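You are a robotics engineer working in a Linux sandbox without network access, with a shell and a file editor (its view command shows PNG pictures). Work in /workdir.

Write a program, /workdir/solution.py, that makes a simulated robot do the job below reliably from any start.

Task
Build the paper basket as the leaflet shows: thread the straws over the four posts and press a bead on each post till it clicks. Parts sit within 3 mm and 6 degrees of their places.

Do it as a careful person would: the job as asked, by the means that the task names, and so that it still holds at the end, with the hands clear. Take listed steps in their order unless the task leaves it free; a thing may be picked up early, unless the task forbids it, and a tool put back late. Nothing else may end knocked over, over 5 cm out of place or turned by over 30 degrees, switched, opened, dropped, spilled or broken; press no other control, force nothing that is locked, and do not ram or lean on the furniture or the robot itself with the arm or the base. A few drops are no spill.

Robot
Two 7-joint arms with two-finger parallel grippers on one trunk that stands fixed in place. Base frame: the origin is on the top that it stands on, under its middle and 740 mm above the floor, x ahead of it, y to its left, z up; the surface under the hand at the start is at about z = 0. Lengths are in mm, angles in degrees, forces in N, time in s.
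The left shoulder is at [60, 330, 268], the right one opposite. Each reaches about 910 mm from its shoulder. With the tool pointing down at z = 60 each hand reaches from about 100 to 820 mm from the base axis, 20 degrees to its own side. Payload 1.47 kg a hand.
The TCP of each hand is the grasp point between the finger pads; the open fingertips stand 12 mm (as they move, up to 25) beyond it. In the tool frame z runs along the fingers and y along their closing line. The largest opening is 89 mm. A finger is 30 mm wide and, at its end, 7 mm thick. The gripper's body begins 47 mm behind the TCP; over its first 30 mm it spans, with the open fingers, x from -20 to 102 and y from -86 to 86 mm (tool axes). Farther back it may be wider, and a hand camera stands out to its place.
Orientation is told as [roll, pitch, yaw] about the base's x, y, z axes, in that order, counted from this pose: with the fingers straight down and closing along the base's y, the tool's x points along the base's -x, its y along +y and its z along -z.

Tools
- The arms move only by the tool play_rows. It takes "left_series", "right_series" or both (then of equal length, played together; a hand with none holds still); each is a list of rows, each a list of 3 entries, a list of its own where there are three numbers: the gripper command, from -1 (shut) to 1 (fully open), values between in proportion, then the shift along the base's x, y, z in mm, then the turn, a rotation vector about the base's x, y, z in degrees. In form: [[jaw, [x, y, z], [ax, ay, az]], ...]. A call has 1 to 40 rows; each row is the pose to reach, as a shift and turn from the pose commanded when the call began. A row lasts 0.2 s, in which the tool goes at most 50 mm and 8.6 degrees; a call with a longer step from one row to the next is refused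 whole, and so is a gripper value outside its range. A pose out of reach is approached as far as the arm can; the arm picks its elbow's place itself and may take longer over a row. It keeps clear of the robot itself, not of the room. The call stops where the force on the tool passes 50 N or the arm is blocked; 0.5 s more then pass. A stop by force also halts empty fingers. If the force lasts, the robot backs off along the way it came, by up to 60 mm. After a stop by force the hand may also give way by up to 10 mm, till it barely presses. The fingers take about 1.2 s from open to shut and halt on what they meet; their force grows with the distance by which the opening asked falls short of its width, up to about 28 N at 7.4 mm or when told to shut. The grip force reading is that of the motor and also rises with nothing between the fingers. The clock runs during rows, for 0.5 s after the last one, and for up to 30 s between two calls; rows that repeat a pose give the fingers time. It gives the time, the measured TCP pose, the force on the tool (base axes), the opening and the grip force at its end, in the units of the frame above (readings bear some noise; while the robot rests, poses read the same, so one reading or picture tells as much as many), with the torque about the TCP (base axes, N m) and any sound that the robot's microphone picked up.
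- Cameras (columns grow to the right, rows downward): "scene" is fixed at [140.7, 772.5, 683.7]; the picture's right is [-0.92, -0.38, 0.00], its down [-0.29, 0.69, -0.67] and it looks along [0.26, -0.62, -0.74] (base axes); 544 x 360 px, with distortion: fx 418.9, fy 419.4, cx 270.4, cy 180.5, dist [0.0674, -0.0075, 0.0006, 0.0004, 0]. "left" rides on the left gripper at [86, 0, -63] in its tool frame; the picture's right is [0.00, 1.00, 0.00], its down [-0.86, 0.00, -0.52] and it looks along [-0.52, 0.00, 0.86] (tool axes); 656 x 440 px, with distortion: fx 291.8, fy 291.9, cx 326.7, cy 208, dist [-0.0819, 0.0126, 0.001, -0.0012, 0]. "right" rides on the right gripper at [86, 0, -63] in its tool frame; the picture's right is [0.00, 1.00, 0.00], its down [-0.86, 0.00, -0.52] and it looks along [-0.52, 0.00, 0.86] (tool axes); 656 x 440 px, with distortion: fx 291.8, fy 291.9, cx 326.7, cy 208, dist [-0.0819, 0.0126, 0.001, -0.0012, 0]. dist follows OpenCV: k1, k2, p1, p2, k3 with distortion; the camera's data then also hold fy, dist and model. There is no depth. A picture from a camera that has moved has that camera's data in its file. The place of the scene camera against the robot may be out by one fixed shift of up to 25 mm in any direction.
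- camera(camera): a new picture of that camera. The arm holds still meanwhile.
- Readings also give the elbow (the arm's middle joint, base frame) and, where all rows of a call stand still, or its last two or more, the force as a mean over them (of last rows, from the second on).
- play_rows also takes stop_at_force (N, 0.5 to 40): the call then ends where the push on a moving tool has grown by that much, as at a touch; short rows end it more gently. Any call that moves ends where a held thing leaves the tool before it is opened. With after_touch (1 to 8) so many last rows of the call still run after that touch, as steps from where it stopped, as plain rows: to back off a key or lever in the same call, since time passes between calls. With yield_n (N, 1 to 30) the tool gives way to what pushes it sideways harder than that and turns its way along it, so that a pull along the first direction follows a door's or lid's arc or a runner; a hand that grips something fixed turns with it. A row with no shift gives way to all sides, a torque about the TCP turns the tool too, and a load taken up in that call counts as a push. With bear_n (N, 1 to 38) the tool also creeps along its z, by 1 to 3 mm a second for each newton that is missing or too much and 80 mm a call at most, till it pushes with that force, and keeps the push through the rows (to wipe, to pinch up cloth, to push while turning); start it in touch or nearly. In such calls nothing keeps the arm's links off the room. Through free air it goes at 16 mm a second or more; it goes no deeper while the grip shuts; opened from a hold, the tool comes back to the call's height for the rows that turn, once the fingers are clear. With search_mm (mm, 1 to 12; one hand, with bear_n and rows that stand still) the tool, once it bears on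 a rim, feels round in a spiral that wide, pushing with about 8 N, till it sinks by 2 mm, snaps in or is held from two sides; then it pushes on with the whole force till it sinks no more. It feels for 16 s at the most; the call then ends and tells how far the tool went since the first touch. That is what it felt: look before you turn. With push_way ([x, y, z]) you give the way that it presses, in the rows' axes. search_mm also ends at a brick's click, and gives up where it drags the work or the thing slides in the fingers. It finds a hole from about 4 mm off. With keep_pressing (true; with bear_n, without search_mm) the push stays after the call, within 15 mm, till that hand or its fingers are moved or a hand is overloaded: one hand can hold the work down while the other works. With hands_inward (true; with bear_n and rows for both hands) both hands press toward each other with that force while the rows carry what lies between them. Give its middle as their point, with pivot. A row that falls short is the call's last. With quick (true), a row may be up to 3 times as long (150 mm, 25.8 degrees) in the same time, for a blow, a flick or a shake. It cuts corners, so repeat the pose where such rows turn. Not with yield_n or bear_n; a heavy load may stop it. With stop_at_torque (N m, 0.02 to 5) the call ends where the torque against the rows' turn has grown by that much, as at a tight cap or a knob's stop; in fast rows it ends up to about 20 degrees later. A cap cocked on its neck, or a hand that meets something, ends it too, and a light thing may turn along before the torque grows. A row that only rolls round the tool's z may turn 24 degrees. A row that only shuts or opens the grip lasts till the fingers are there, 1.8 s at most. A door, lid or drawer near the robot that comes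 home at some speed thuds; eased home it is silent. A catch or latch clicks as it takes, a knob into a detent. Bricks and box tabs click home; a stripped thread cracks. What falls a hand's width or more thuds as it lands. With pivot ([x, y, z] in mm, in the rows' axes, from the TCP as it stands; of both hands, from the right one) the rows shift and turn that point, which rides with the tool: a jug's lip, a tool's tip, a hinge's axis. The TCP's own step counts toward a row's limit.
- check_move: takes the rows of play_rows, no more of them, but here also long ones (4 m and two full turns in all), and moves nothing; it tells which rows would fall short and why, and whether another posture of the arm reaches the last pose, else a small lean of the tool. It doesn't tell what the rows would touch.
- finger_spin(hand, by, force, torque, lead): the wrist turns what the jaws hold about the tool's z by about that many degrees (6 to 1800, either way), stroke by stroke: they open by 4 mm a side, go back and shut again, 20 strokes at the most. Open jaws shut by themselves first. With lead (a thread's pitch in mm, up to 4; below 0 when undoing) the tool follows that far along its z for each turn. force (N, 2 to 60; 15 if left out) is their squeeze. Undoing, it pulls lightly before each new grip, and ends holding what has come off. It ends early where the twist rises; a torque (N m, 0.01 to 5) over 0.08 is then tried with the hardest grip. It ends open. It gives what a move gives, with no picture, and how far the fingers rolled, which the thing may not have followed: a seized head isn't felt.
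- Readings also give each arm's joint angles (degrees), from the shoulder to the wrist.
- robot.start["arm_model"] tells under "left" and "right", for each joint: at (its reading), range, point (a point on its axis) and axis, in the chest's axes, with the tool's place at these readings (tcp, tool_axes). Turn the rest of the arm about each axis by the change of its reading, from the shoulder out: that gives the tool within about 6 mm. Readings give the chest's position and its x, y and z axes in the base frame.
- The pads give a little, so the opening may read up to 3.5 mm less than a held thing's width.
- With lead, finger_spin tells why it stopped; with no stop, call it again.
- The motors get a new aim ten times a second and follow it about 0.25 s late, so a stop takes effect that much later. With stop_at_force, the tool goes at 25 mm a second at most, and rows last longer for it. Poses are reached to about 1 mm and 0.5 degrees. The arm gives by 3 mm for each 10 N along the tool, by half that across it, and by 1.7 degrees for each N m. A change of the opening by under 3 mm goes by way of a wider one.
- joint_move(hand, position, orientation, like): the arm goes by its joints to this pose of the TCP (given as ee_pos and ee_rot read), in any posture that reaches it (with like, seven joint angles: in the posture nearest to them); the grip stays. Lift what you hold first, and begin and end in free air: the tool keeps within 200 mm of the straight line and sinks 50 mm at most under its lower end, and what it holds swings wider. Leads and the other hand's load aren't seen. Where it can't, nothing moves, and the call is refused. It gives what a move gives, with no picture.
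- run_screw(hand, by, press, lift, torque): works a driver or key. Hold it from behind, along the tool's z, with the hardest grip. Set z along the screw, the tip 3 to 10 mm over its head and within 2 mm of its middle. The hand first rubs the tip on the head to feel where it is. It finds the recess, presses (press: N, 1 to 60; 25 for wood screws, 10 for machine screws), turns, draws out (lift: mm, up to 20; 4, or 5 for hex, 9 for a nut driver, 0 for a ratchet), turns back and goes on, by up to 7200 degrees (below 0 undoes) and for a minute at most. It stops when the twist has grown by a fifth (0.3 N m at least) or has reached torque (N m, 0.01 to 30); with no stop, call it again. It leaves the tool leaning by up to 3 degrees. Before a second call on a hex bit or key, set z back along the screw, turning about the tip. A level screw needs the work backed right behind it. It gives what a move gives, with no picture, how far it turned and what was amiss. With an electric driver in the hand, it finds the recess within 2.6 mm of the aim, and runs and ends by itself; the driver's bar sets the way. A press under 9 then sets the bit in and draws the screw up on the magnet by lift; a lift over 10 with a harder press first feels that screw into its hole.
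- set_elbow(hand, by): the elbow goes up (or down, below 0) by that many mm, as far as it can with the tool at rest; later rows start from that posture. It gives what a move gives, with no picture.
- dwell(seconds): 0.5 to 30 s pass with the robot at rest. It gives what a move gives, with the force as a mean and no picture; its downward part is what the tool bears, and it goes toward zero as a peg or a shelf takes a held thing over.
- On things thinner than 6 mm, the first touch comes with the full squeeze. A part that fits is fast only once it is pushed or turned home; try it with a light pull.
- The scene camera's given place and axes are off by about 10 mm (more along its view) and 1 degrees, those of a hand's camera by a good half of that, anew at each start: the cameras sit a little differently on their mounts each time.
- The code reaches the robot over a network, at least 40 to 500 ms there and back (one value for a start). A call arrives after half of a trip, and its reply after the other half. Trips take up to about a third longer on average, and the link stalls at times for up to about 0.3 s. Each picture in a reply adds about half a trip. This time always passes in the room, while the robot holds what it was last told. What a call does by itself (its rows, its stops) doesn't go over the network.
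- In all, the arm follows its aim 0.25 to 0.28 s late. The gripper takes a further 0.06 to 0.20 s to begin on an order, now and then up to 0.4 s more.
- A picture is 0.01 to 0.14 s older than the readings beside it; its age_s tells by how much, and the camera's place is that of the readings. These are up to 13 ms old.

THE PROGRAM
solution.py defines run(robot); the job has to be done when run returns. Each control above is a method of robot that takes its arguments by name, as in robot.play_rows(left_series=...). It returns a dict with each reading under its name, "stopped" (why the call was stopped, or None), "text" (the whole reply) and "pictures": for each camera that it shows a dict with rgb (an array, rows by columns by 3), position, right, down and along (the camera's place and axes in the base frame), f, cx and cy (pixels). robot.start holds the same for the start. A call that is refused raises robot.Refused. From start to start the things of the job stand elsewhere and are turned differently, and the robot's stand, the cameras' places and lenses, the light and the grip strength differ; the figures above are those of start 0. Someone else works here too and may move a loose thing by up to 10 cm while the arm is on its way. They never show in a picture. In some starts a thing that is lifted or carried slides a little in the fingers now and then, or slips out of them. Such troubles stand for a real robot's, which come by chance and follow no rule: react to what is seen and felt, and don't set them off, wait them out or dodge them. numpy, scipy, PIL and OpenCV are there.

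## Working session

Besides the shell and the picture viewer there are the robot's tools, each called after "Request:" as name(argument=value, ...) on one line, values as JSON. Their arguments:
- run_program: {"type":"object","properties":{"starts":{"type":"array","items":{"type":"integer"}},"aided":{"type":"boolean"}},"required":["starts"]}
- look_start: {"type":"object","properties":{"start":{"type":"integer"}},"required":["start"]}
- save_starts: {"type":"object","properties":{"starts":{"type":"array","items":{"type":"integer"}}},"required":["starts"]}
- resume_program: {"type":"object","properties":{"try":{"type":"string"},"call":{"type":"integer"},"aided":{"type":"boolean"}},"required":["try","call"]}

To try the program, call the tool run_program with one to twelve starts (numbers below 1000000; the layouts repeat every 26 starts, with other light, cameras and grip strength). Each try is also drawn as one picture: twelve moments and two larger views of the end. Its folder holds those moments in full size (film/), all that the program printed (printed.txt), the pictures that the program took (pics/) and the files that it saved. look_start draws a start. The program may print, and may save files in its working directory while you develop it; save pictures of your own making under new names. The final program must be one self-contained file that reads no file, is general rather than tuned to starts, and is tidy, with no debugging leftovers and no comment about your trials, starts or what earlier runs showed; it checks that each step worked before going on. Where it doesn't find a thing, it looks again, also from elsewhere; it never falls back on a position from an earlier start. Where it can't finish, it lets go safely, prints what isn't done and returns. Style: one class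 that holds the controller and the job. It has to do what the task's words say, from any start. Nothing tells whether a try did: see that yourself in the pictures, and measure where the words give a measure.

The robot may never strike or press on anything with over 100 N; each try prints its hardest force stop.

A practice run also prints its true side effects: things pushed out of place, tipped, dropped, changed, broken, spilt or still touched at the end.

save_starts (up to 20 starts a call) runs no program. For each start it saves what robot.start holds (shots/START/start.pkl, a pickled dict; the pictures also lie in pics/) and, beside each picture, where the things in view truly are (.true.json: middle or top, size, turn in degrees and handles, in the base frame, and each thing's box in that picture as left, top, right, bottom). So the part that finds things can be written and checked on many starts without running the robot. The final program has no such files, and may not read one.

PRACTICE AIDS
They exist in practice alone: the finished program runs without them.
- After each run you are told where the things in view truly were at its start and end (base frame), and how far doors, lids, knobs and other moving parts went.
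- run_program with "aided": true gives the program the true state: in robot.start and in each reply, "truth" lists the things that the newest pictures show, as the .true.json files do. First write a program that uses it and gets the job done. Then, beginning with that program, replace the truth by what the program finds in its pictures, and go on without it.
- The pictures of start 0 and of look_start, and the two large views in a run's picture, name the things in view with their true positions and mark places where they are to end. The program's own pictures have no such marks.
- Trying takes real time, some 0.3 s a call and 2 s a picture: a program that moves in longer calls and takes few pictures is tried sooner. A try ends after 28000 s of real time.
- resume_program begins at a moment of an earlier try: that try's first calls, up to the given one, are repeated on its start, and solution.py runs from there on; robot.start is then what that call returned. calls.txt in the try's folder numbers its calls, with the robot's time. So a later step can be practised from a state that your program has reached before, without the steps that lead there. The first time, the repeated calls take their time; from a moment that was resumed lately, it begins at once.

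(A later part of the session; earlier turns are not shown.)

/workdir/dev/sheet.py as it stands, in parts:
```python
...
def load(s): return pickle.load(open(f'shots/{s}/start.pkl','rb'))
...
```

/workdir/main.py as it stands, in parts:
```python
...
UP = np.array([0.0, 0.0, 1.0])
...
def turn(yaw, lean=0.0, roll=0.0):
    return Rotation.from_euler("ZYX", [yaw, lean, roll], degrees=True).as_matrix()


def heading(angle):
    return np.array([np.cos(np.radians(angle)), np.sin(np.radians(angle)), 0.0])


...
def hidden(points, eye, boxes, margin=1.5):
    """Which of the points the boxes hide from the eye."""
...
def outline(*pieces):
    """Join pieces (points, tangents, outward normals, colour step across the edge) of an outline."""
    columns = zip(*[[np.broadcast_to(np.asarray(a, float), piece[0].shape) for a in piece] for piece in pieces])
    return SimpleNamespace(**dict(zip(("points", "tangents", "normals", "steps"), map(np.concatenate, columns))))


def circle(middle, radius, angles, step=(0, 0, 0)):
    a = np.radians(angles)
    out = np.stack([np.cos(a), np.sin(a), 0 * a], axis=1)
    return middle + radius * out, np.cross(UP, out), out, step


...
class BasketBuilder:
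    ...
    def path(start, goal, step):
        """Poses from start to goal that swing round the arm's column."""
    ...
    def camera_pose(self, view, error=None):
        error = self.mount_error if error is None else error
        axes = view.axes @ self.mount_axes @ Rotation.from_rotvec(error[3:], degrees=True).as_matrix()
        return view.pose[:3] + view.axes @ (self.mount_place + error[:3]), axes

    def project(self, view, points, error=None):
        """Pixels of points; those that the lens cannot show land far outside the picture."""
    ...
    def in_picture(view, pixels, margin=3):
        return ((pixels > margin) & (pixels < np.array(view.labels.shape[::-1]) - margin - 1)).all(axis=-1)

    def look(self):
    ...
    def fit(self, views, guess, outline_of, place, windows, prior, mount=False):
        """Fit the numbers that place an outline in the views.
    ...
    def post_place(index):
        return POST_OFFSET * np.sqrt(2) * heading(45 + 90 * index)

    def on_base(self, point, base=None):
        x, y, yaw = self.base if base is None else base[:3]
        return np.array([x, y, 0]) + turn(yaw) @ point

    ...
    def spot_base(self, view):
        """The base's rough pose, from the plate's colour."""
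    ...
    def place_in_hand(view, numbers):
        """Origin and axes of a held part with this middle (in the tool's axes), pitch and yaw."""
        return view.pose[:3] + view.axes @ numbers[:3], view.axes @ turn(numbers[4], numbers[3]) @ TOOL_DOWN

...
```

```bash
cd /workdir; ls runs/010_start0 runs/010_start0/pics | head -80; cat dev/mont.py; python3 - <<'E'
import pickle
L=pickle.load(open('runs/010_start0/log.pkl','rb'))
for i in (177,180,181,229,232,233,308,283,187):
    print(i,L[i][2]['text']);print()
E
```

```text
runs/010_start0:
calls.txt
film
film.png
log.pkl
pics
printed.txt
solution.py

runs/010_start0/pics:
000_left.json
000_left.png
000_right.json
000_right.png
000_scene.json
000_scene.png
004_left.json
004_left.png
006_left.json
006_left.png
009_left.json
009_left.png
011_left.json
011_left.png
014_left.json
014_left.png
016_left.json
016_left.png
020_left.json
020_left.png
026_left.json
026_left.png
036_left.json
036_left.png
042_left.json
042_left.png
051_left.json
051_left.png
058_left.json
058_left.png
068_left.json
068_left.png
074_left.json
074_left.png
084_left.json
084_left.png
090_left.json
090_left.png
100_left.json
100_left.png
110_left.json
110_left.png
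113_left.json
113_left.png
119_left.json
119_left.png
129_left.json
129_left.png
134_left.json
134_left.png
143_left.json
143_left.png
154_left.json
154_left.png
157_left.json
157_left.png
163_left.json
163_left.png
172_left.json
172_left.png
177_left.json
177_left.png
186_left.json
186_left.png
191_left.json
191_left.png
200_left.json
200_left.png
206_left.json
206_left.png
import sys,cv2,numpy as np
# usage: mont.py out cols scale rot files...
out,cols,sc,rot=sys.argv[1],int(sys.argv[2]),float(sys.argv[3]),int(sys.argv[4])
ims=[]
for f in sys.argv[5:]:
    im=cv2.imread(f)
    if rot: im=im[::-1,::-1].copy()
    im=cv2.resize(im,None,fx=sc,fy=sc,interpolation=cv2.INTER_CUBIC if sc>1 else cv2.INTER_AREA)
    cv2.putText(im,f.split('/')[-1][:-4],(5,18),0,0.6,(0,0,255),2); ims.append(im)
H=max(i.shape[0] for i in ims);W=max(i.shape[1] for i in ims)
ims=[cv2.copyMakeBorder(i,0,H-i.shape[0],0,W-i.shape[1],0) for i in ims]
while len(ims)%cols: ims.append(np.zeros_like(ims[0]))
cv2.imwrite(out,np.vstack([np.hstack(ims[i:i+cols]) for i in range(0,len(ims),cols)]))
177 clock: 287.9
left_ee_pos: [369.0, 173.0, 89.9]
left_ee_rot: [0.1, 0.5, 171.9]
left_wrist_force: [-0.2, -0.5, -0.1]
left_torque: [0.0, 0.05, 0.01]
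left_opening: 18.3
left_finger_force: 27.9
left_joint angles: [-4.6, -11.2, 32.6, 153.0, 10.0, 36.5, 11.3]
left_elbow: [48.0, 300.1, 563.3]
right_ee_pos: [302.0, -299.5, 351.3]
right_ee_rot: [0.0, 0.0, 0.0]
right_wrist_force: [-0.3, -0.4, -0.2]
right_torque: [0.01, 0.01, 0.0]
right_opening: 88.7
right_finger_force: 0.0
right_joint angles: [32.1, -47.8, -14.5, 133.5, -10.7, 93.3, -158.4]
right_elbow: [-88.0, -439.7, 500.7]
left joints allow a turn about the tool's z of: [190.0, -200.0]
chest position: [-0.0, 0.0, 268.3]
chest axes: [[1.0, 0.0, 0.0], [0.0, 1.0, 0.0], [0.0, 0.0, 1.0]]
heard: snap
stopped in row 13 (left hand): the force on the tool changed by as much as was asked; the commanded pose now lies on the row's line, as far along as the tool got

180 clock: 292.8
left_ee_pos: [370.4, 171.8, 87.7]
left_ee_rot: [0.0, 0.5, 171.9]
left_wrist_force: [-8.2, 1.3, 24.4]
left_torque: [0.18, 0.17, 0.15]
left_opening: 17.6
left_finger_force: 28.0
left_joint angles: [-4.7, -10.5, 32.8, 152.8, 9.3, 35.9, 12.1]
left_elbow: [48.3, 301.3, 564.5]
right_ee_pos: [301.9, -299.6, 351.3]
right_ee_rot: [0.0, 0.0, 0.0]
right_wrist_force: [0.1, 0.0, 0.1]
right_torque: [-0.02, -0.05, -0.02]
right_opening: 88.7
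right_finger_force: 0.1
right_joint angles: [32.1, -47.8, -14.5, 133.5, -10.7, 93.3, -158.4]
right_elbow: [-88.0, -439.7, 500.7]
left joints allow a turn about the tool's z of: [190.0, -200.0]
chest position: [-0.1, 0.0, 268.3]
chest axes: [[1.0, 0.0, 0.0003], [0.0, 1.0, 0.0002], [-0.0003, -0.0002, 1.0]]

181 clock: 295.0
left_ee_pos: [370.3, 171.8, 88.0]
left_ee_rot: [-0.1, 0.5, 171.9]
left_wrist_force: [-0.4, -0.3, 0.5]
left_mean force: [0.12, 0.07, 0.08]
left_torque: [0.0, -0.02, 0.0]
left_opening: 30.3
left_finger_force: 0.0
left_joint angles: [-4.6, -10.6, 32.8, 152.9, 9.4, 35.9, 12.1]
left_elbow: [48.3, 301.3, 564.5]
right_ee_pos: [302.0, -299.5, 351.3]
right_ee_rot: [0.0, 0.0, 0.0]
right_wrist_force: [0.1, 0.2, 0.2]
right_mean force: [-0.07, -0.09, 0.2]
right_torque: [0.0, -0.01, 0.03]
right_opening: 88.7
right_finger_force: 0.0
right_joint angles: [32.1, -47.8, -14.5, 133.5, -10.7, 93.3, -158.4]
right_elbow: [-88.0, -439.7, 500.7]
left joints allow a turn about the tool's z of: [190.0, -200.0]
chest position: [-0.0, 0.0, 268.3]
chest axes: [[1.0, 0.0, 0.0], [0.0, 1.0, 0.0], [0.0, 0.0, 1.0]]
heard: pop

229 clock: 353.7
left_ee_pos: [383.9, 275.0, 90.9]
left_ee_rot: [-0.1, -0.3, -97.3]
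left_wrist_force: [-0.7, 0.7, 0.2]
left_torque: [-0.03, 0.01, -0.01]
left_opening: 16.7
left_finger_force: 27.5
left_joint angles: [10.5, -13.0, -1.1, 156.1, 0.1, 36.9, 92.1]
left_elbow: [44.5, 334.0, 563.0]
right_ee_pos: [301.9, -299.5, 351.3]
right_ee_rot: [0.0, 0.0, 0.0]
right_wrist_force: [-0.1, -0.5, 0.3]
right_torque: [0.0, 0.0, 0.03]
right_opening: 88.7
right_finger_force: 0.1
right_joint angles: [32.1, -47.8, -14.6, 133.5, -10.8, 93.3, -158.4]
right_elbow: [-92.5, -437.8, 506.6]
left joints allow a turn about the tool's z of: [310.0, -90.0]
chest position: [-0.0, 0.0, 268.3]
chest axes: [[1.0, 0.0, 0.0], [0.0, 1.0, 0.0], [0.0, 0.0, 1.0]]
heard: snap
stopped in row 14 (left hand): the force on the tool changed by as much as was asked; the commanded pose now lies on the row's line, as far along as the tool got

232 clock: 358.7
left_ee_pos: [385.7, 274.7, 81.7]
left_ee_rot: [0.1, -0.2, -97.3]
left_wrist_force: [-5.1, 1.6, 13.9]
left_torque: [0.01, 0.06, -0.01]
left_opening: 16.5
left_finger_force: 27.8
left_joint angles: [10.4, -11.1, -0.9, 156.4, 0.1, 34.6, 92.2]
left_elbow: [51.3, 335.4, 565.8]
right_ee_pos: [301.9, -299.5, 351.3]
right_ee_rot: [0.0, 0.0, 0.0]
right_wrist_force: [-0.7, 0.4, -0.7]
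right_torque: [-0.01, 0.0, 0.01]
right_opening: 88.7
right_finger_force: 0.1
right_joint angles: [32.1, -47.8, -14.6, 133.5, -10.8, 93.3, -158.4]
right_elbow: [-92.5, -437.8, 506.6]
left joints allow a turn about the tool's z of: [310.0, -90.0]
chest position: [-0.0, 0.0, 268.3]
chest axes: [[1.0, 0.0, 0.0002], [0.0, 1.0, 0.0001], [-0.0002, -0.0001, 1.0]]

233 clock: 360.6
left_ee_pos: [385.5, 274.8, 81.7]
left_ee_rot: [0.0, -0.2, -97.3]
left_wrist_force: [0.3, 0.3, -0.2]
left_mean force: [-0.09, 0.31, 0.24]
left_torque: [0.01, 0.01, 0.0]
left_opening: 29.4
left_finger_force: 0.0
left_joint angles: [10.4, -11.1, -0.9, 156.3, 0.1, 34.8, 92.1]
left_elbow: [51.3, 335.4, 565.8]
right_ee_pos: [301.9, -299.5, 351.3]
right_ee_rot: [0.0, 0.0, 0.0]
right_wrist_force: [-0.5, 0.4, 1.8]
right_mean force: [0.06, -0.04, -0.02]
right_torque: [-0.01, 0.01, -0.01]
right_opening: 88.7
right_finger_force: 0.1
right_joint angles: [32.1, -47.8, -14.6, 133.5, -10.8, 93.3, -158.4]
right_elbow: [-92.5, -437.8, 506.6]
left joints allow a turn about the tool's z of: [310.0, -90.0]
chest position: [-0.0, 0.0, 268.3]
chest axes: [[1.0, 0.0, 0.0], [0.0, 1.0, 0.0], [0.0, 0.0, 1.0]]

308 left hand would fall short: row 4, 5 (row 4: the arm would meet the robot's body; short by 82.0 mm and 0.0 degrees; no clear posture reaches the last pose from here)

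283 left hand would fall short: row 2 (row 2: the arm would meet the robot's body; short by 4.0 mm and 1.0 degrees; another posture of the arm reaches the last pose)

187 left hand would fall short: row 4, 5, 6, 7, 8, 9, 10, 11, 12, 13 (row 4: joint 4 at its end (1 is at the shoulder); short by 8.0 mm and 11.0 degrees; another posture of the arm reaches the last pose)
```

```bash
cd /workdir; P=runs/010_start0/pics; ls $P/*left.png | awk '{print NR-1, $0}' | sed -n '32,47p'; F=($(ls $P/*left.png)); python3 dev/mont.py dev/a.png 2 1 1 ${F[32]} ${F[33]} ${F[42]} ${F[43]} ${F[45]} ${F[39]}; python3 dev/cases.py | head -80
```

```text
31 runs/010_start0/pics/200_left.png
32 runs/010_start0/pics/206_left.png
33 runs/010_start0/pics/215_left.png
34 runs/010_start0/pics/218_left.png
35 runs/010_start0/pics/222_left.png
36 runs/010_start0/pics/229_left.png
37 runs/010_start0/pics/233_left.png
38 runs/010_start0/pics/239_left.png
39 runs/010_start0/pics/243_left.png
40 runs/010_start0/pics/253_left.png
41 runs/010_start0/pics/256_left.png
42 runs/010_start0/pics/262_left.png
43 runs/010_start0/pics/270_left.png
44 runs/010_start0/pics/273_left.png
45 runs/010_start0/pics/277_left.png
46 runs/010_start0/pics/283_left.png
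```

View /workdir/dev/a.png

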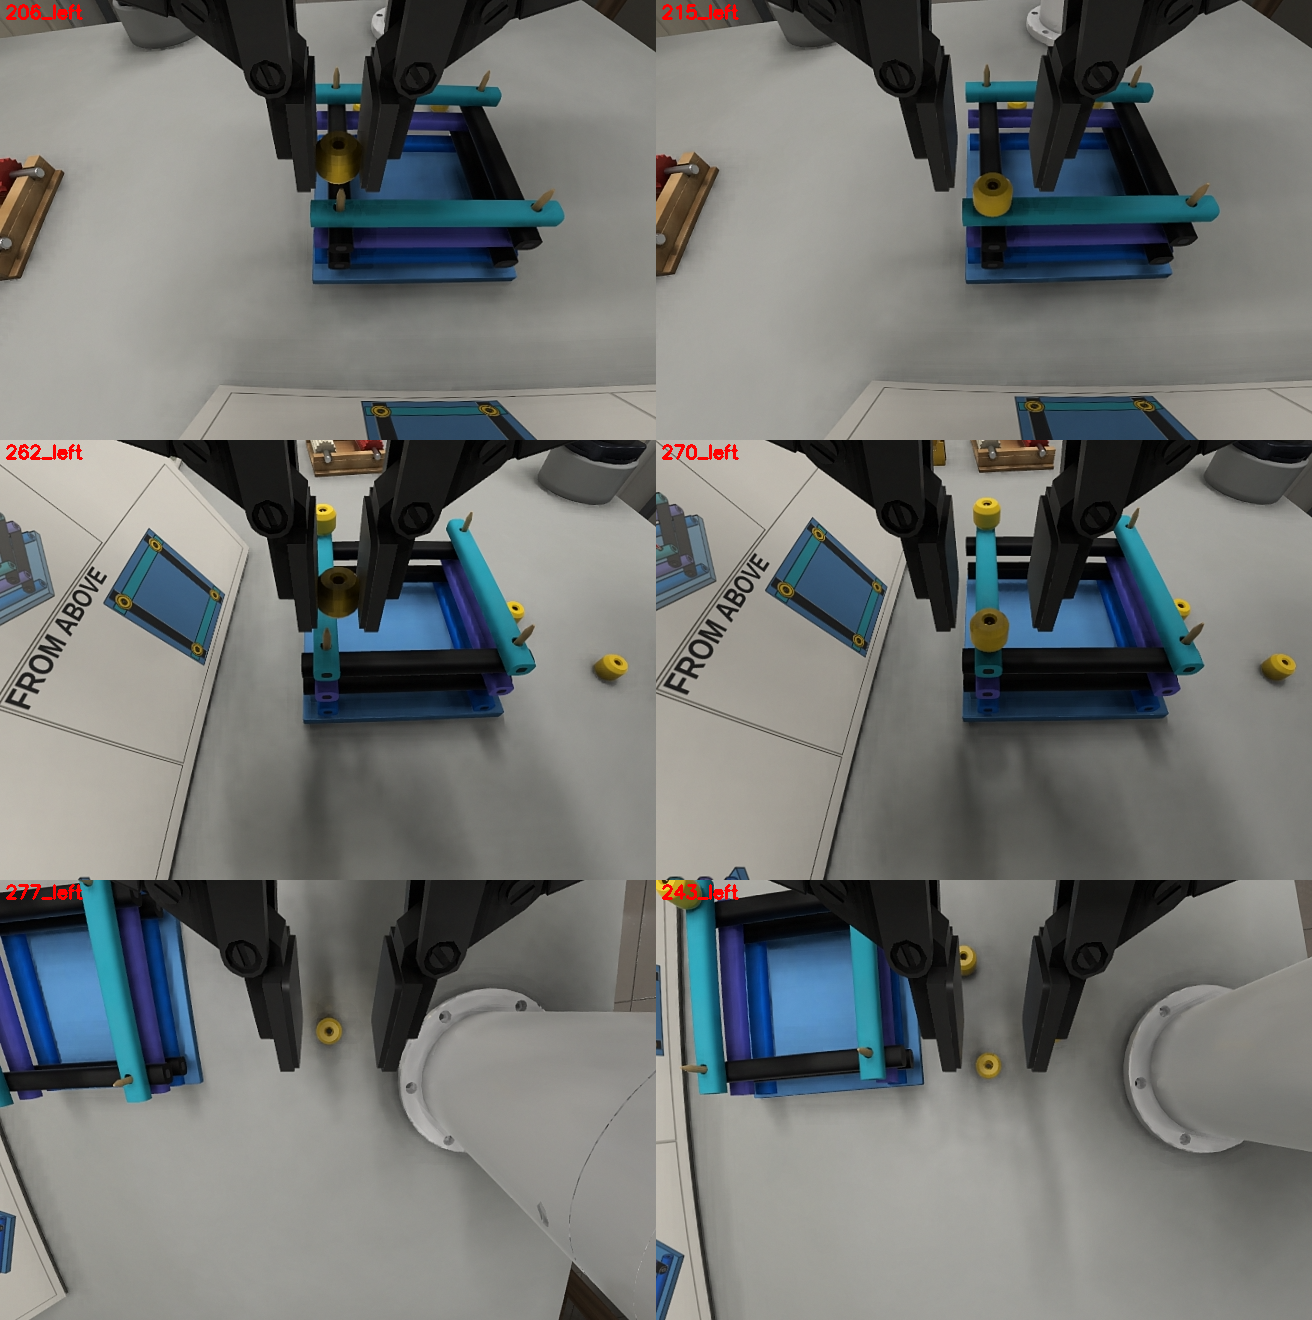

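```bash
cd /workdir; python3 - <<'E'
import cv2,numpy as np
P='runs/010_start0/pics/'
ims=[]
for f,(x,y) in (('206',(337,165)),('262',(338,160)),('215',(337,190)),('270',(333,190)),('262',(610,225)),('277',(330,150))):
    im=cv2.imread(P+f+'_left.png')[::-1,::-1]
    c=im[y-45:y+45,x-45:x+45]
    c=np.clip((c/255.)**0.7*255,0,255).astype(np.uint8)
    ims.append(cv2.resize(c,None,fx=5,fy=5,interpolation=cv2.INTER_CUBIC))
cv2.imwrite('dev/a.png',np.vstack([np.hstack(ims[:3]),np.hstack(ims[3:])]))
E
cat dev/cases.py; python3 - <<'E'
import json,glob,numpy as np
for s in range(26):
    d={}
    for f in glob.glob(f'/workdir/shots/{s}/pics/*.true.json'):
        j=json.load(open(f))
        j=j if isinstance(j,list) else j.get('things',j)
        if s==0 and not d: print(str(j)[:600])
        break
E
```

```text
CASES= [('bead', 160.0, 276.0, 20.0, 114, 11), ('bead', 160.0, 266.0, -10.0, 119, 16), ('bead', 169.0, 280.0, -31.0, 120, 0), ('bead', 160.0, 261.0, 12.0, 121, 6), ('bead', 177.0, 299.0, -3.0, 121, 18), ('bead', 181.0, 290.0, 20.0, 127, 10), ('bead', 185.0, 310.0, 2.0, 127, 12), ('bead', 175.0, 271.0, 23.0, 129, 7), ('bead', 184.0, 290.0, 32.0, 130, 23), ('bead', 152.0, 234.0, 23.0, 133, 11), ('bead', 197.0, 325.0, -12.0, 137, 5), ('bead', 164.0, 237.0, 10.0, 140, 19), ('bead', 199.0, 301.0, 16.0, 142, 1), ('bead', 185.0, 263.0, -16.0, 142, 18), ('bead', 169.0, 230.0, 12.0, 148, 4), ('bead', 190.0, 259.0, 12.0, 148, 13), ('bead', 173.0, 233.0, 13.0, 149, 23), ('bead', 185.0, 240.0, -19.0, 154, 2), ('bead', 197.0, 254.0, -5.0, 157, 10), ('bead', 218.0, 316.0, -7.0, 159, 18), ('bead', 213.0, 283.0, -7.0, 160, 8), ('bead', 171.0, 215.0, -4.0, 160, 25), ('bead', 204.0, 257.0, 18.0, 161, 5), ('bead', 173.0, 216.0, -29.0, 161, 17), ('bead', 221.0, 309.0, -15.0, 162, 21),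 ('bead', 222.0, 352.0, 23.0, 163, 8), ('bead', 221.0, 297.0, 23.0, 164, 0), ('bead', 214.0, 274.0, 28.0, 164, 17), ('bead', 224.0, 340.0, 13.0, 164, 20), ('bead', 227.0, 330.0, 13.0, 167, 11), ('bead', 209.0, 255.0, -6.0, 167, 15), ('bead', 218.0, 272.0, -9.0, 168, 22), ('bead', 229.0, 330.0, -10.0, 169, 24), ('bead', 171.0, 201.0, -21.0, 170, 15), ('bead', 232.0, 309.0, 22.0, 173, 2), ('bead', 201.0, 229.0, -10.0, 173, 22), ('bead', 234.0, 323.0, 2.0, 174, 1), ('bead', 234.0, 333.0, -4.0, 174, 6), ('bead', 200.0, 226.0, -6.0, 174, 19), ('bead', 202.0, 227.0, 5.0, 175, 3), ('bead', 225.0, 262.0, 11.0, 178, 1), ('bead', 226.0, 260.0, -21.0, 180, 11), ('bead', 190.0, 205.0, 24.0, 180, 12), ('bead', 229.0, 267.0, -6.0, 180, 20), ('bead', 242.0, 323.0, -17.0, 182, 19), ('bead', 225.0, 252.0, -13.0, 183, 9), ('bead', 242.0, 296.0, -3.0, 185, 15), ('bead', 218.0, 234.0, -21.0, 185, 24), ('bead', 185.0, 192.0, -32.0, 186, 8), ('bead', 248.0, 322.0, -15.0, 188, 10), ('bead', 232.0, 251.0, -18.0, 189, 6), ('bead', 181.0, 184.0, 6.0, 190, 9), ('bead', 227.0, 238.0, 11.0, 191, 8), ('bead', 186.0, 182.0, -23.0, 194, 5), ('bead', 247.0, 275.0, 13.0, 195, 23), ('bead', 243.0, 262.0, -25.0, 195, 25), ('bead', 255.0, 311.0, 14.0, 196, 3), ('bead', 222.0, 220.0, -29.0, 196, 25), ('bead', 224.0, 219.0, 7.0, 198, 0), ('bead', 257.0, 312.0, -4.0, 198, 14), ('bead', 257.0, 349.0, -18.0, 198, 22), ('bead', 185.0, 174.0, 27.0, 200, 4), ('straw', 152.0, 305.0, -83.0, 95, 3), ('straw', 148.0, 384.0, -97.0, 103, 5), ('straw', 166.0, 337.0, -112.0, 106, 9), ('straw', 161.0, 295.0, -72.0, 107, 21), ('straw', 164.0, 364.0, -72.0, 109, 19), ('straw', 155.0, 386.0, -79.0, 110, 7), ('straw', 155.0, 389.0, -111.0, 112, 18), ('straw', 172.0, 359.0, -84.0, 116, 4), ('straw', 167.0, 385.0, -87.0, 120, 13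), ('straw', 163.0, 394.0, -92.0, 121, 23), ('straw', 180.0, 308.0, -96.0, 122, 14), ('straw', 178.0, 292.0, -80.0, 124, 20), ('straw', 185.0, 344.0, -94.0, 126, 24), ('straw', 177.0, 385.0, -88.0, 129, 6), ('straw', 177.0, 394.0, -86.0, 133, 25), ('straw', 177.0, 397.0, -59.0, 135, 22), ('straw', 174.0, 407.0, -71.0, 138, 17), ('straw', 183.0, 400.0, -94.0, 142, 12), ('straw', 122.0, 199.0, -99.0, 145, 4), ('straw', 190.0, 402.0, -85.0, 149, 16), ('straw', 195.0, 398.0, -122.0, 151, 2), ('straw', 189.0, 418.0, -69.0, 156, 15), ('straw', 181.0, 436.0, -55.0, 161, 11), ('straw', 127.0, 182.0, -113.0, 162, 8), ('straw', 107.0, 172.0, -120.0, 165, 7), ('straw', 185.0, 447.0, -74.0, 171, 1), ('straw', 145.0, 180.0, -98.0, 172, 12), ('straw', 190.0, 444.0, -119.0, 173, 0), ('straw', 124.0, 164.0, -96.0, 178, 5), ('straw', 218.0, 414.0, -77.0, 179, 13), ('straw', 138.0, 168.0, -120.0, 180, 6), ('straw', 154.0, 176.0, -64.0, 180, 18), ('straw', 118.0, 157.0, -121.0, 182, 24), ('straw', 143.0, 166.0, -78.0, 184, 22), ('straw', 234.0, 395.0, -125.0, 186, 23), ('straw', 201.0, 454.0, -74.0, 188, 8), ('straw', 206.0, 459.0, -105.0, 195, 10), ('straw', 237.0, 414.0, -102.0, 196, 18), ('straw', 138.0, 146.0, -82.0, 200, 19)]
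[{'name': 'basket base', 'centre': [323.0, 231.0, 38.0], 'size': [132.0, 132.0, 76.0], 'yaw': -97.0, 'tilt': 0, 'foot_top_z': [0.0, 77.0], 'box': [240, 144, 323, 226]}, {'name': 'blue straw', 'centre': [316.0, 59.0, 6.0], 'size': [128.0, 13.0, 11.0], 'yaw': -88.0, 'tilt': 0, 'foot_top_z': [0.0, 11.0], 'box': [300, 121, 320, 160]}, {'name': 'blue straw', 'centre': [275.0, 414.0, 6.0], 'size': [128.0, 13.0, 11.0], 'yaw': -97.0, 'tilt': 0, 'foot_top_z': [0.0, 11.0], 'box': [251, 240, 291, 300]}, {'name': 'black straw', 'centre': [354.0, 390.0, 6.0], 'size': [128.0, 13.0, 11.0], 'yaw': -90.0, 'til
```

View /workdir/dev/a.png

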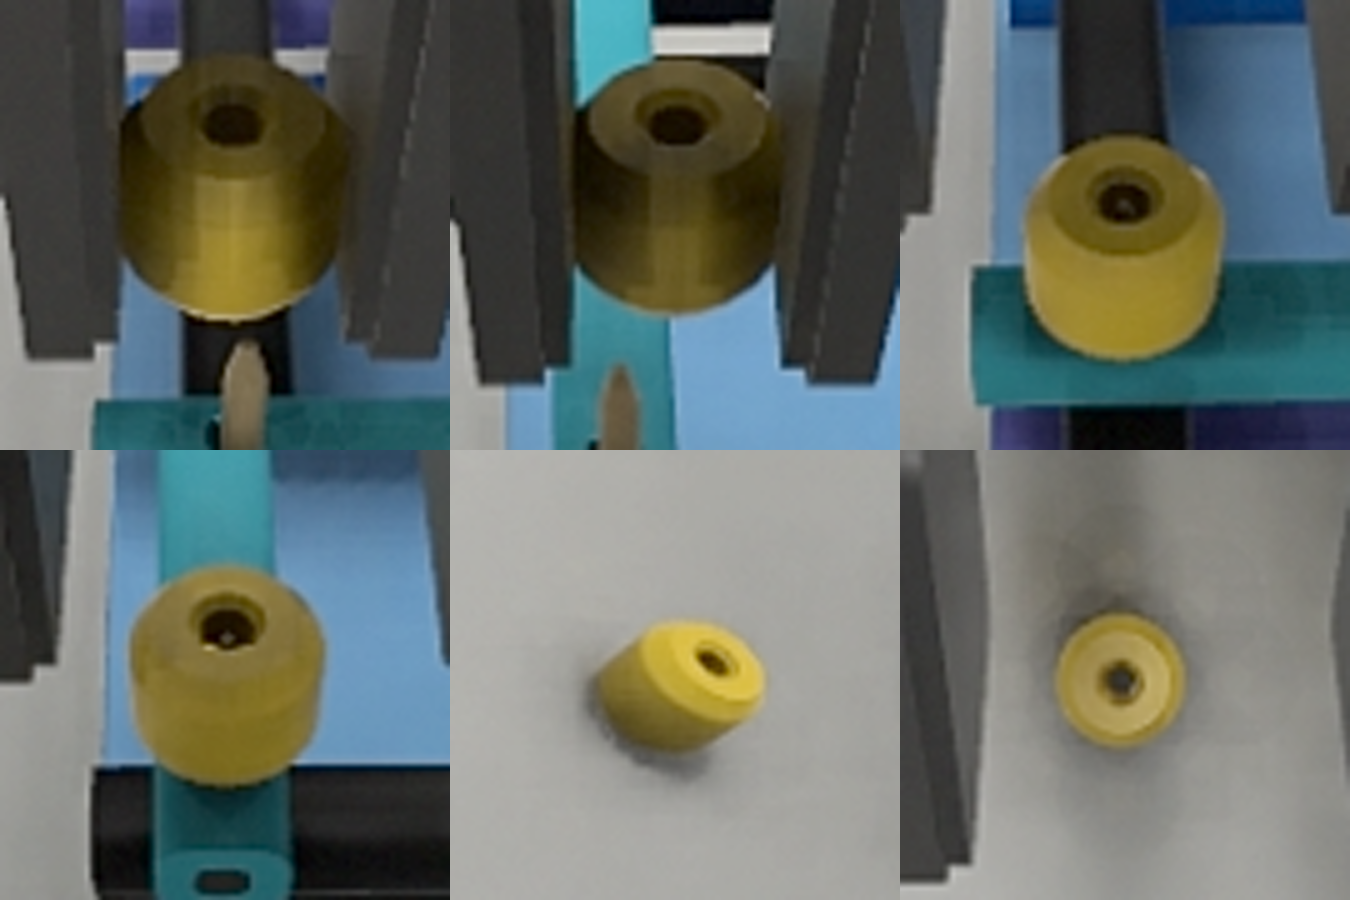

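```bash
cd /workdir; cat > dev/off.py <<'E'
"""offline replay helpers"""
import pickle,glob,sys,importlib,cv2,numpy as np
sys.path.insert(0,'/workdir')
import main as M
np.set_printoptions(suppress=True,linewidth=200,precision=2)
class Fake:
    def __init__(s,run):
        s.log=pickle.load(open(run+'/log.pkl','rb')); s.files=sorted(glob.glob(run+'/pics/*_left.png'))
        s.cams=[i for i,e in enumerate(s.log) if e[0]=='camera' and e[1].get('camera')=='left']
        s.start=s.log[0][2]; s.Refused=Exception
    def camera(s,camera):
        rep=dict(s.log[s.cams[s.k-1]][2]); p=dict(rep['pictures']['left']); p['rgb']=cv2.imread(s.files[s.k])[...,::-1].copy()
        return {'pictures':{'left':p}}
def load(run):
    f=Fake(run); b=M.BasketBuilder(f); return f,b
def view(b,k):
    f=b.robot; f.k=k; i=f.cams[k-1]
    while 'left_ee_pos' not in f.log[i][2]: i-=1
    b.reading=f.log[i][2]
    return b.look()
def draw(b,v,pts,box=None,sc=5,extra=None,gamma=0.7):
    im=(np.clip(v.image*0.6,0,1)**gamma*255).astype(np.uint8)[...,::-1]
    px=b.project(v,pts)
    if box is None:
        c=px.mean(0).astype(int); box=(c[0]-45,c[1]-45,c[0]+45,c[1]+45)
    x0,y0,x1,y1=box
    im=cv2.copyMakeBorder(im,100,100,100,100,0)
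    c=cv2.resize(im[y0+100:y1+100,x0+100:x1+100],None,fx=sc,fy=sc,interpolation=cv2.INTER_CUBIC)
    for P,col in ((px,(0,0,255)),(extra,(0,255,0))):
        if P is None: continue
        for p in P: cv2.circle(c,tuple(((p-[x0,y0]+0.5)*sc-0.5).round().astype(int).tolist()),1,col,-1)
    return c[::-1,::-1].copy()
E
cat > dev/t1.py <<'E'
from off import *
f,b=load('/workdir/runs/010_start0')
vs=[view(b,k) for k in range(1,7)]
b.base=b.spot_base(vs[0]); print(b.base)
guess=np.r_[b.base,np.zeros(6)]
pr=lambda n:(n-guess)/[50,50,50,8,8,8,1,1,1]
n,g,t=b.fit(vs[:4],guess,b.base_outline,b.place_base,(26,16,8,4,2.5),pr,mount=True); print(n,g,t)
n,g,t=b.fit(vs,n,b.base_outline,b.place_base,(8,4,2.5),pr,mount=True); print(n,g,t)
print(b.mount_place+n[3:6]-[86,0,-63])
b.base=n[:3]; b.mount_error=n[3:]
for v in vs:
    print(b.fit([v],n[:3],b.base_outline,b.place_base,(3,2.5),lambda x:(x-n[:3])/50))
E
cd dev; python3 t1.py; head -24 ../runs/010_start0/printed.txt | cut -c1-200
```

```text
[320. 234. -96.]
[322.78 231.39 -97.34  -0.21   5.17  -1.19  -0.5   -0.36   0.51] 1070 1093
[322.8  231.37 -96.86  -0.35   4.82  -1.17  -0.45  -0.24   0.06] 1398 1430
[-0.15  4.12 -0.67]
(array([322.76, 231.4 , -96.89]), 317, 320)
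(array([322.71, 231.4 , -96.78]), 244, 260)
(array([322.81, 231.13, -96.91]), 253, 255)
(array([322.82, 231.47, -96.91]), 256, 258)
(array([322.84, 230.79, -96.8 ]), 191, 192)
(array([323.24, 231.28, -96.82]), 144, 145)
      .2 t6 [340.0, 260.7, 231.1] [0.0, 0.1, -89.8] F [0.3, 0.6, -0.6] op 25.9  
      .3 pic 1
      .4 t10 [318.9, 231.6, 125.3] [0.1, 0.0, -100.3] F [0.7, 0.6, -0.3] op 25.9  
      .5 pic 2
      .6 t13 [320.6, 233.9, 190.1] [0.0, 15.0, 159.5] F [-0.3, -0.3, -0.7] op 25.9  
      .7 pic 3
      .8 t17 [319.5, 233.5, 125.2] [-0.1, 0.1, 59.6] F [-0.3, -0.1, 0.4] op 25.9  
      .9 pic 4
calibration [322.78 231.39 -97.34  -0.21   5.17  -1.19  -0.5   -0.36   0.51] 1070 1093
      .10 t25 [289.4, 430.1, 219.5] [0.2, -0.1, -90.1] F [0.9, -0.9, 0.4] op 25.9  
      .11 pic 5
  base [321.46 230.22 -97.27] 191 192
      .12 t28 [288.7, 92.5, 220.0] [0.2, 0.0, -90.2] F [0.1, 0.5, 1.3] op 25.9  
      .13 pic 6
  base [324.35 231.01 -97.31] 122 145
blue [([275.3, 413.2], 82), ([316.1, 58.0], 91)]
black [([160.9, 156.7], 113), ([252.7, 38.5], 88), ([317.4, 409.5], 91), ([354.4, 388.5], 90)]
purple [([189.5, 444.0], 60), ([411.2, 75.5], 90)]
teal [([368.5, 62.5], 90), ([391.7, 411.5], 91)]
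bead [([166.8, 278.3], 0), ([222.3, 221.7], 0), ([221.1, 299.1], 0), ([222.8, 138.0], 0)]
straw 0
      .15 t35 [315.2, 57.6, 118.0] [0.2, 0.0, 91.0] F [0.5, 0.0, -0.3] op 25.9  
      .16 pic 7
  seen blue [315.8  60.5] 91.2 grip [ 316.1   58.    27.  -268.8    0.     0. ] 0 26.0 20.1
```

```bash
cd /workdir; cat > dev/t2.py <<'E'
from off import *
from main import *
f,b=load('/workdir/runs/010_start0')
vs=[view(b,k) for k in range(1,7)]
b.base=np.array([322.8,231.37,-96.86]); b.mount_error=np.array([-0.35,4.82,-1.17,-0.45,-0.24,0.06])
v=vs[1]
ims=[]
for v in (vs[1],vs[3]):
  for i in range(4):
    p=b.on_base(b.post_place(i))+UP*np.array([60,65,70,72,74,76,77,78])[:,None]
    px=b.project(v,p)
    if b.in_picture(v,px).all():
        c=px.mean(0).astype(int)
        ims.append(draw(b,v,p,(c[0]-22,c[1]-22,c[0]+22,c[1]+22),sc=8))
for v in (vs[1],vs[3]):
  for i in range(4):
    c0=b.on_base(66*np.sqrt(2)*heading(45+90*i))
    p=np.array([c0,c0+8*UP]); px=b.project(v,p)
    if b.in_picture(v,px).all():
        c=px.mean(0).astype(int)
        ims.append(draw(b,v,p,(c[0]-22,c[1]-22,c[0]+22,c[1]+22),sc=8))
while len(ims)%4: ims.append(ims[0]*0)
cv2.imwrite('a.png',np.vstack([np.hstack(ims[i:i+4]) for i in range(0,len(ims),4)]))
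E
cd dev; python3 t2.py
```

```text
(no output)
```

View /workdir/dev/a.png

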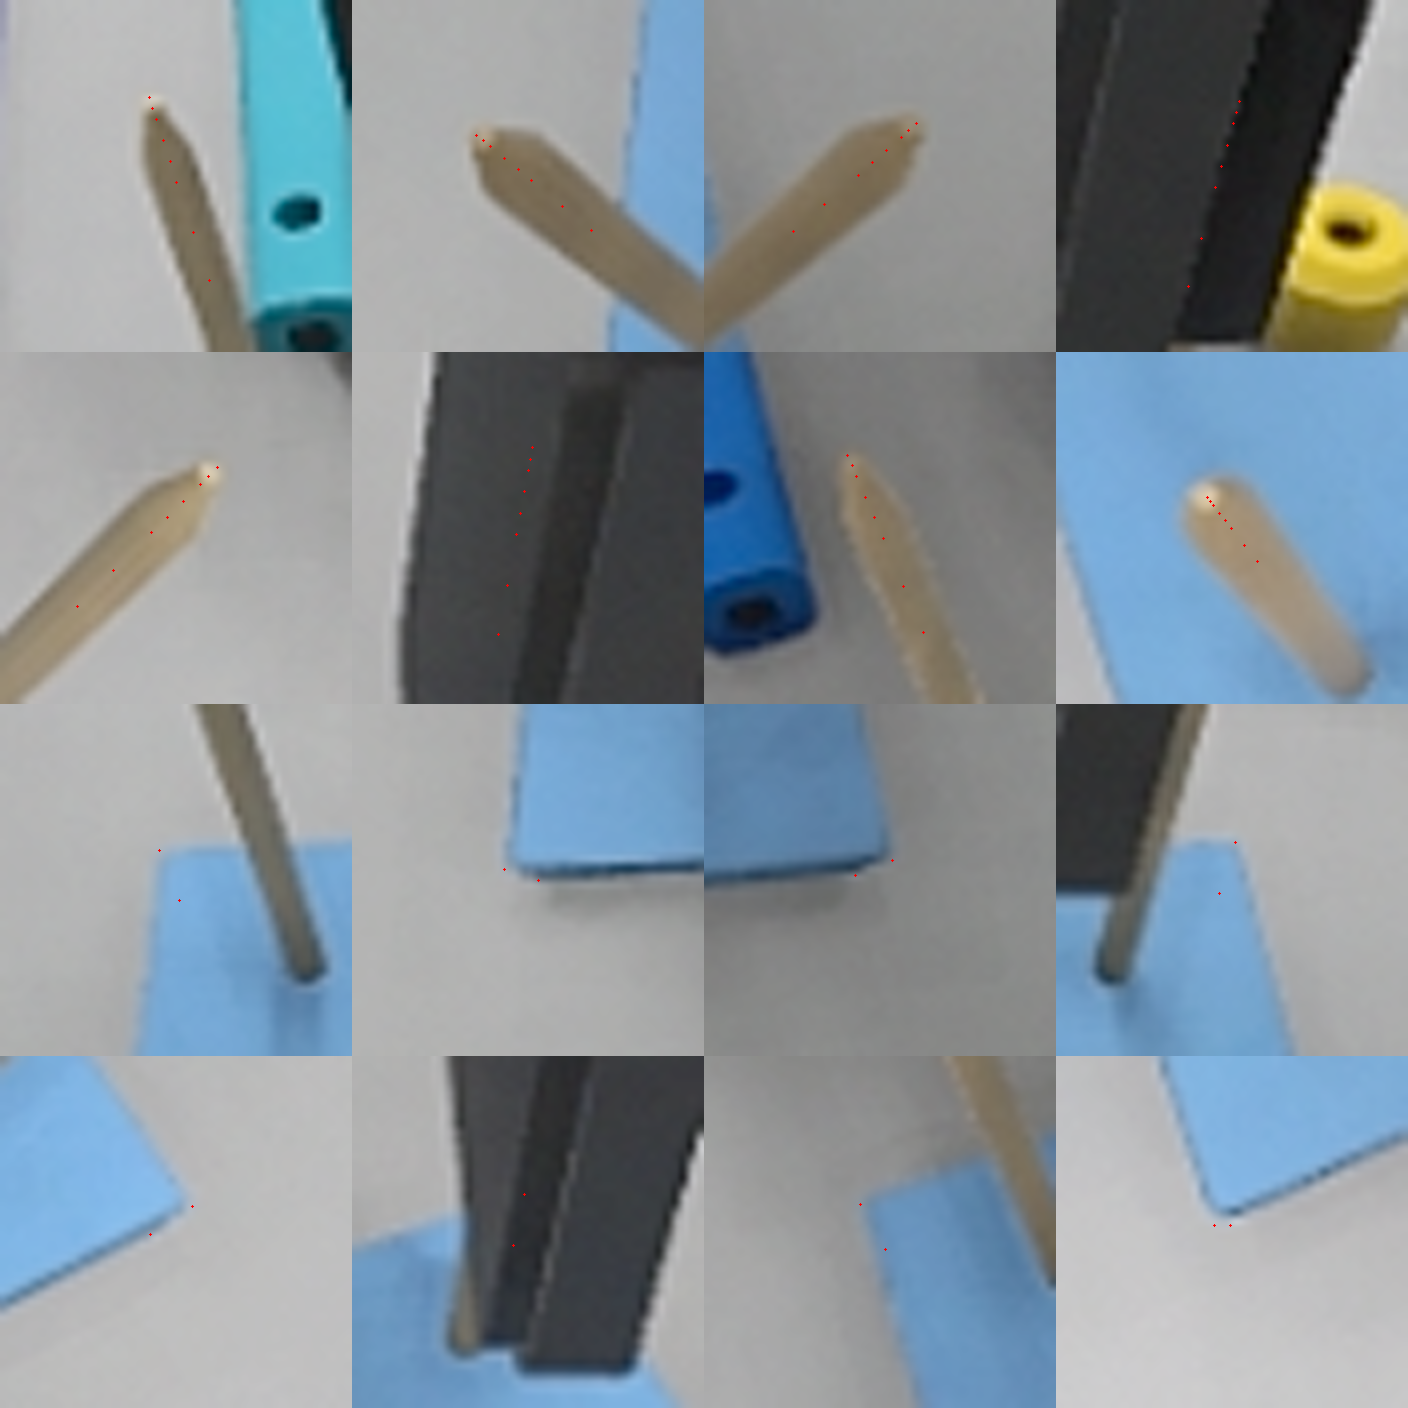

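```bash
cd /workdir; cat > dev/t3.py <<'E'
from off import *
from main import *
f,b=load('/workdir/runs/010_start0')
vs=[view(b,k) for k in range(1,7)]
n0=np.array([322.8,231.37,-96.86,-0.35,4.82,-1.17,-0.45,-0.24,0.06]); b.base=n0[:3]; b.mount_error=n0[3:]
def mk(half,top,bottom,cone,tipr,pr=1.9):
    def base_outline(view, base):
        self=b
        origin, axes = self.on_base(np.zeros(3), base), turn(base[2])
        eye = self.camera_pose(view)[0]; le=(eye-origin)@axes
        pieces = []
        for i in range(4):
            out, along = heading(90 * i), heading(90 * i + 90)
            z=bottom if (bottom is not None and le@out>66) else top
            points = out * half + UP * z + np.linspace(-62, 62, 32)[:, None] * along
            pieces.append((points, along, out, (-1, 0, 1)))
            side = np.cross(UP, self.post_place(i) - le)
            side /= np.linalg.norm(side)
            heights = np.concatenate([np.arange(12, 52, 4), np.arange(52, 69.1 if cone is None else 75.1, 1.25)])
            rad=np.interp(heights,[cone or 70,77],[pr,tipr])[:,None]
            pieces += [(self.post_place(i) + heights[:,None]*UP + s * rad * side, UP, s * side, (1, 0, -1)) for s in (-1, 1)]
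        edge = outline(*pieces)
        points = origin + edge.points @ axes.T
        shown = self.in_picture(view, self.project(view, points)) & ~hidden(points, eye, view.hand[2:])
        return outline(tuple(a[shown] for a in vars(edge).values()))
    return base_outline
guess=np.r_[b.base,np.zeros(6)]
pr=lambda n:(n-guess)/[50,50,50,8,8,8,1,1,1]
for p in [(66,8,None,None,1),(66,7.5,None,None,1),(65.7,7.7,0.3,None,1),(65.7,7.7,None,None,1),(65.5,7.5,0.5,None,1),(65.8,7.8,0.2,None,1),(66,8,0,None,1),(66,7.5,0,None,1),(65.7,7.7,0.3,70,0.6),(65.7,7.7,0.3,71,0.6),(65.7,7.7,0.3,72,0.6),(65.7,7.7,0.3,71,0.6,2.0),(65.7,7.7,0.3,71,0.6,1.8)]:
    o=mk(*p)
    n,g,t=b.fit(vs,n0,o,b.place_base,(3,2.5),pr,mount=True); m=b.last_fit[1]
    print(p,n,b.mount_place+n[3:6]-[86,0,-63],g,t,np.mean(np.minimum(np.abs(m),0.6)).round(4))
E
cd dev; python3 t3.py
```

```text
(66, 8, None, None, 1) [322.8  231.37 -96.86  -0.35   4.82  -1.17  -0.45  -0.24   0.06] [-0.15  4.12 -0.67] 1396 1430 0.1597
(66, 7.5, None, None, 1) [322.82 231.34 -96.86  -0.36   4.81  -0.71  -0.45  -0.23   0.07] [-0.16  4.11 -0.21] 1395 1431 0.1704
(65.7, 7.7, 0.3, None, 1) [322.83 231.27 -96.84  -0.33   4.74  -0.3   -0.47  -0.21   0.05] [-0.13  4.04  0.2 ] 1358 1440 0.2029
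(65.7, 7.7, None, None, 1) [322.83 231.26 -96.84  -0.33   4.79  -0.27  -0.49  -0.22   0.05] [-0.13  4.09  0.23] 1387 1434 0.1872
(65.5, 7.5, 0.5, None, 1) [322.84 231.26 -96.82  -0.36   4.72   0.25  -0.47  -0.21   0.03] [-0.16  4.02  0.75] 1386 1444 0.225
(65.8, 7.8, 0.2, None, 1) [322.82 231.29 -96.85  -0.34   4.76  -0.58  -0.46  -0.22   0.05] [-0.14  4.06 -0.08] 1320 1438 0.1882
(66, 8, 0, None, 1) [322.8  231.34 -96.87  -0.34   4.81  -1.18  -0.45  -0.23   0.07] [-0.14  4.11 -0.68] 1282 1434 0.1849
(66, 7.5, 0, None, 1) [322.82 231.31 -96.87  -0.35   4.8   -0.72  -0.46  -0.23   0.08] [-0.15  4.1  -0.22] 1280 1437 0.1931
(65.7, 7.7, 0.3, 70, 0.6) [322.84 231.27 -96.84  -0.33   4.71  -0.33  -0.47  -0.21   0.05] [-0.13  4.01  0.17] 1513 1607 0.2187
(65.7, 7.7, 0.3, 71, 0.6) [322.84 231.27 -96.84  -0.34   4.71  -0.34  -0.47  -0.21   0.05] [-0.14  4.01  0.16] 1519 1607 0.2125
(65.7, 7.7, 0.3, 72, 0.6) [322.83 231.26 -96.83  -0.36   4.74  -0.33  -0.46  -0.21   0.04] [-0.16  4.04  0.17] 1514 1606 0.2093
(65.7, 7.7, 0.3, 71, 0.6, 2.0) [322.82 231.25 -96.86  -0.32   4.74  -0.24  -0.48  -0.21   0.05] [-0.12  4.04  0.26] 1507 1609 0.2359
(65.7, 7.7, 0.3, 71, 0.6, 1.8) [322.85 231.25 -96.83  -0.31   4.6   -0.33  -0.47  -0.18   0.05] [-0.11  3.9   0.17] 1520 1608 0.2423
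```

```bash
cd /workdir; cat > dev/t4.py <<'E'
from off import *
from main import *
f,b=load('/workdir/runs/010_start0')
n0=np.array([322.82,231.34,-96.86,-0.36,4.81,-0.6,-0.45,-0.23,0.07]); b.base=n0[:3]; b.mount_error=n0[3:]
def bead_outline(eye,R,rt,zs,h,hr,hz):
    ang=np.arange(0,360,10)
    rings=outline(*[circle(UP*z,r,ang,(0.5,0.5,-1)) for r,z in ((rt,h),(R,zs),(R,-zs),(rt,-h))])
    rays=rings.points-eye; w=-eye/np.linalg.norm(eye); u=np.cross(w,[0.3,0.9,0.1]); u/=np.linalg.norm(u); v=np.cross(w,u)
    flat=np.column_stack([rays@u,rays@v])/(rays@w)[:,None]
    idx=cv2.convexHull((flat*1000).astype(np.float32),returnPoints=False).ravel()
    P=rings.points[idx]
    return outline((P,rings.tangents[idx],P,rings.steps[idx]),circle(UP*hz,hr,np.arange(0,360,20),(-0.7,-0.7,0)))
# loose / placed beads with known z
items=[(31,(221,138,7.5)),(41,(218,170.5,7.5)),(35,(220.5,297,7.5)),(45,(169,280,7.5)),(42,(220.5,220,7.5)),(33,(369,173,70.5)),(43,(384,274,70.5))]
V={k:view(b,k) for k,_ in items}
def run(G,show=False):
    tot=[];ims=[]
    for k,p in items:
        v=V[k]; p=np.array(p,float)
        place=lambda v,n:(np.array([n[0],n[1],p[2]]),np.eye(3))
        of=lambda v,n:bead_outline(b.camera_pose(v)[0]-place(v,n)[0],*G)
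        n,g,t=b.fit([v],p[:2],of,place,(8,4,2),lambda n:(n-p[:2])/50); m=b.last_fit[1]
        tot.append(np.mean(np.minimum(np.abs(m),0.8)))
        if show: print(k,n,g,t); ims.append(draw(b,v,of(v,n).points+place(v,n)[0],extra=b.last_fit[0][0][2]))
    for k in (32,42):
        v=view(b,k); g0=np.array([0,0,19.,0,0])
        def of(v,n):
            o,a=b.place_in_hand(v,n); return bead_outline((b.camera_pose(v)[0]-o)@a,*G)
        n,g,t=b.fit([v],g0,of,b.place_in_hand,(8,4,2),lambda n:(n-g0)/[10,3,10,10,1]); m=b.last_fit[1]
        tot.append(np.mean(np.minimum(np.abs(m),0.8)))
        if show:
            print(k,n,g,t); o,a=b.place_in_hand(v,n); ims.append(draw(b,v,of(v,n).points@a.T+o,extra=b.last_fit[0][0][2]))
    if show: cv2.imwrite('a.png',np.vstack([np.hstack(ims[i:i+3]) for i in range(0,9,3)]))
    return np.mean(tot)
G=np.array([8.5,6.6,5.3,7.5,2.2,6.3])
best=run(G)
for st in (0.3,0.15):
  for it in range(2):
    for j in (0,1,2,4,5):
        for d in (st,-st):
            H=G.copy();H[j]+=d; c=run(H)
            if c<best: best,G=c,H; break
    print(G,best)
run(G,True)
E
cd dev; time python3 t4.py
```

```text
[8.5 6.9 5.  7.5 2.5 6.3] 0.29464407376881036
[8.5 6.9 5.  7.5 2.5 6.3] 0.29464407376881036
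[8.65 6.9  4.85 7.5  2.35 6.45] 0.24154891470512943
[8.65 6.9  4.85 7.5  2.35 6.6 ] 0.2358304061648108
31 [222.74 137.75] 45 56
41 [218.96 171.92] 46 56
35 [220.94 296.5 ] 45 56
45 [169.19 279.99] 49 56
42 [223.93 219.55] 37 60
33 [371.75 171.45] 60 60
43 [385.17 272.43] 60 60
32 [ 1.38  0.02 19.04 -0.32  0.  ] 50 60
42 [-2.96 -0.06 20.52  0.84  0.01] 49 60
real	0m9.888s
user	0m9.599s
sys	0m0.568s
```

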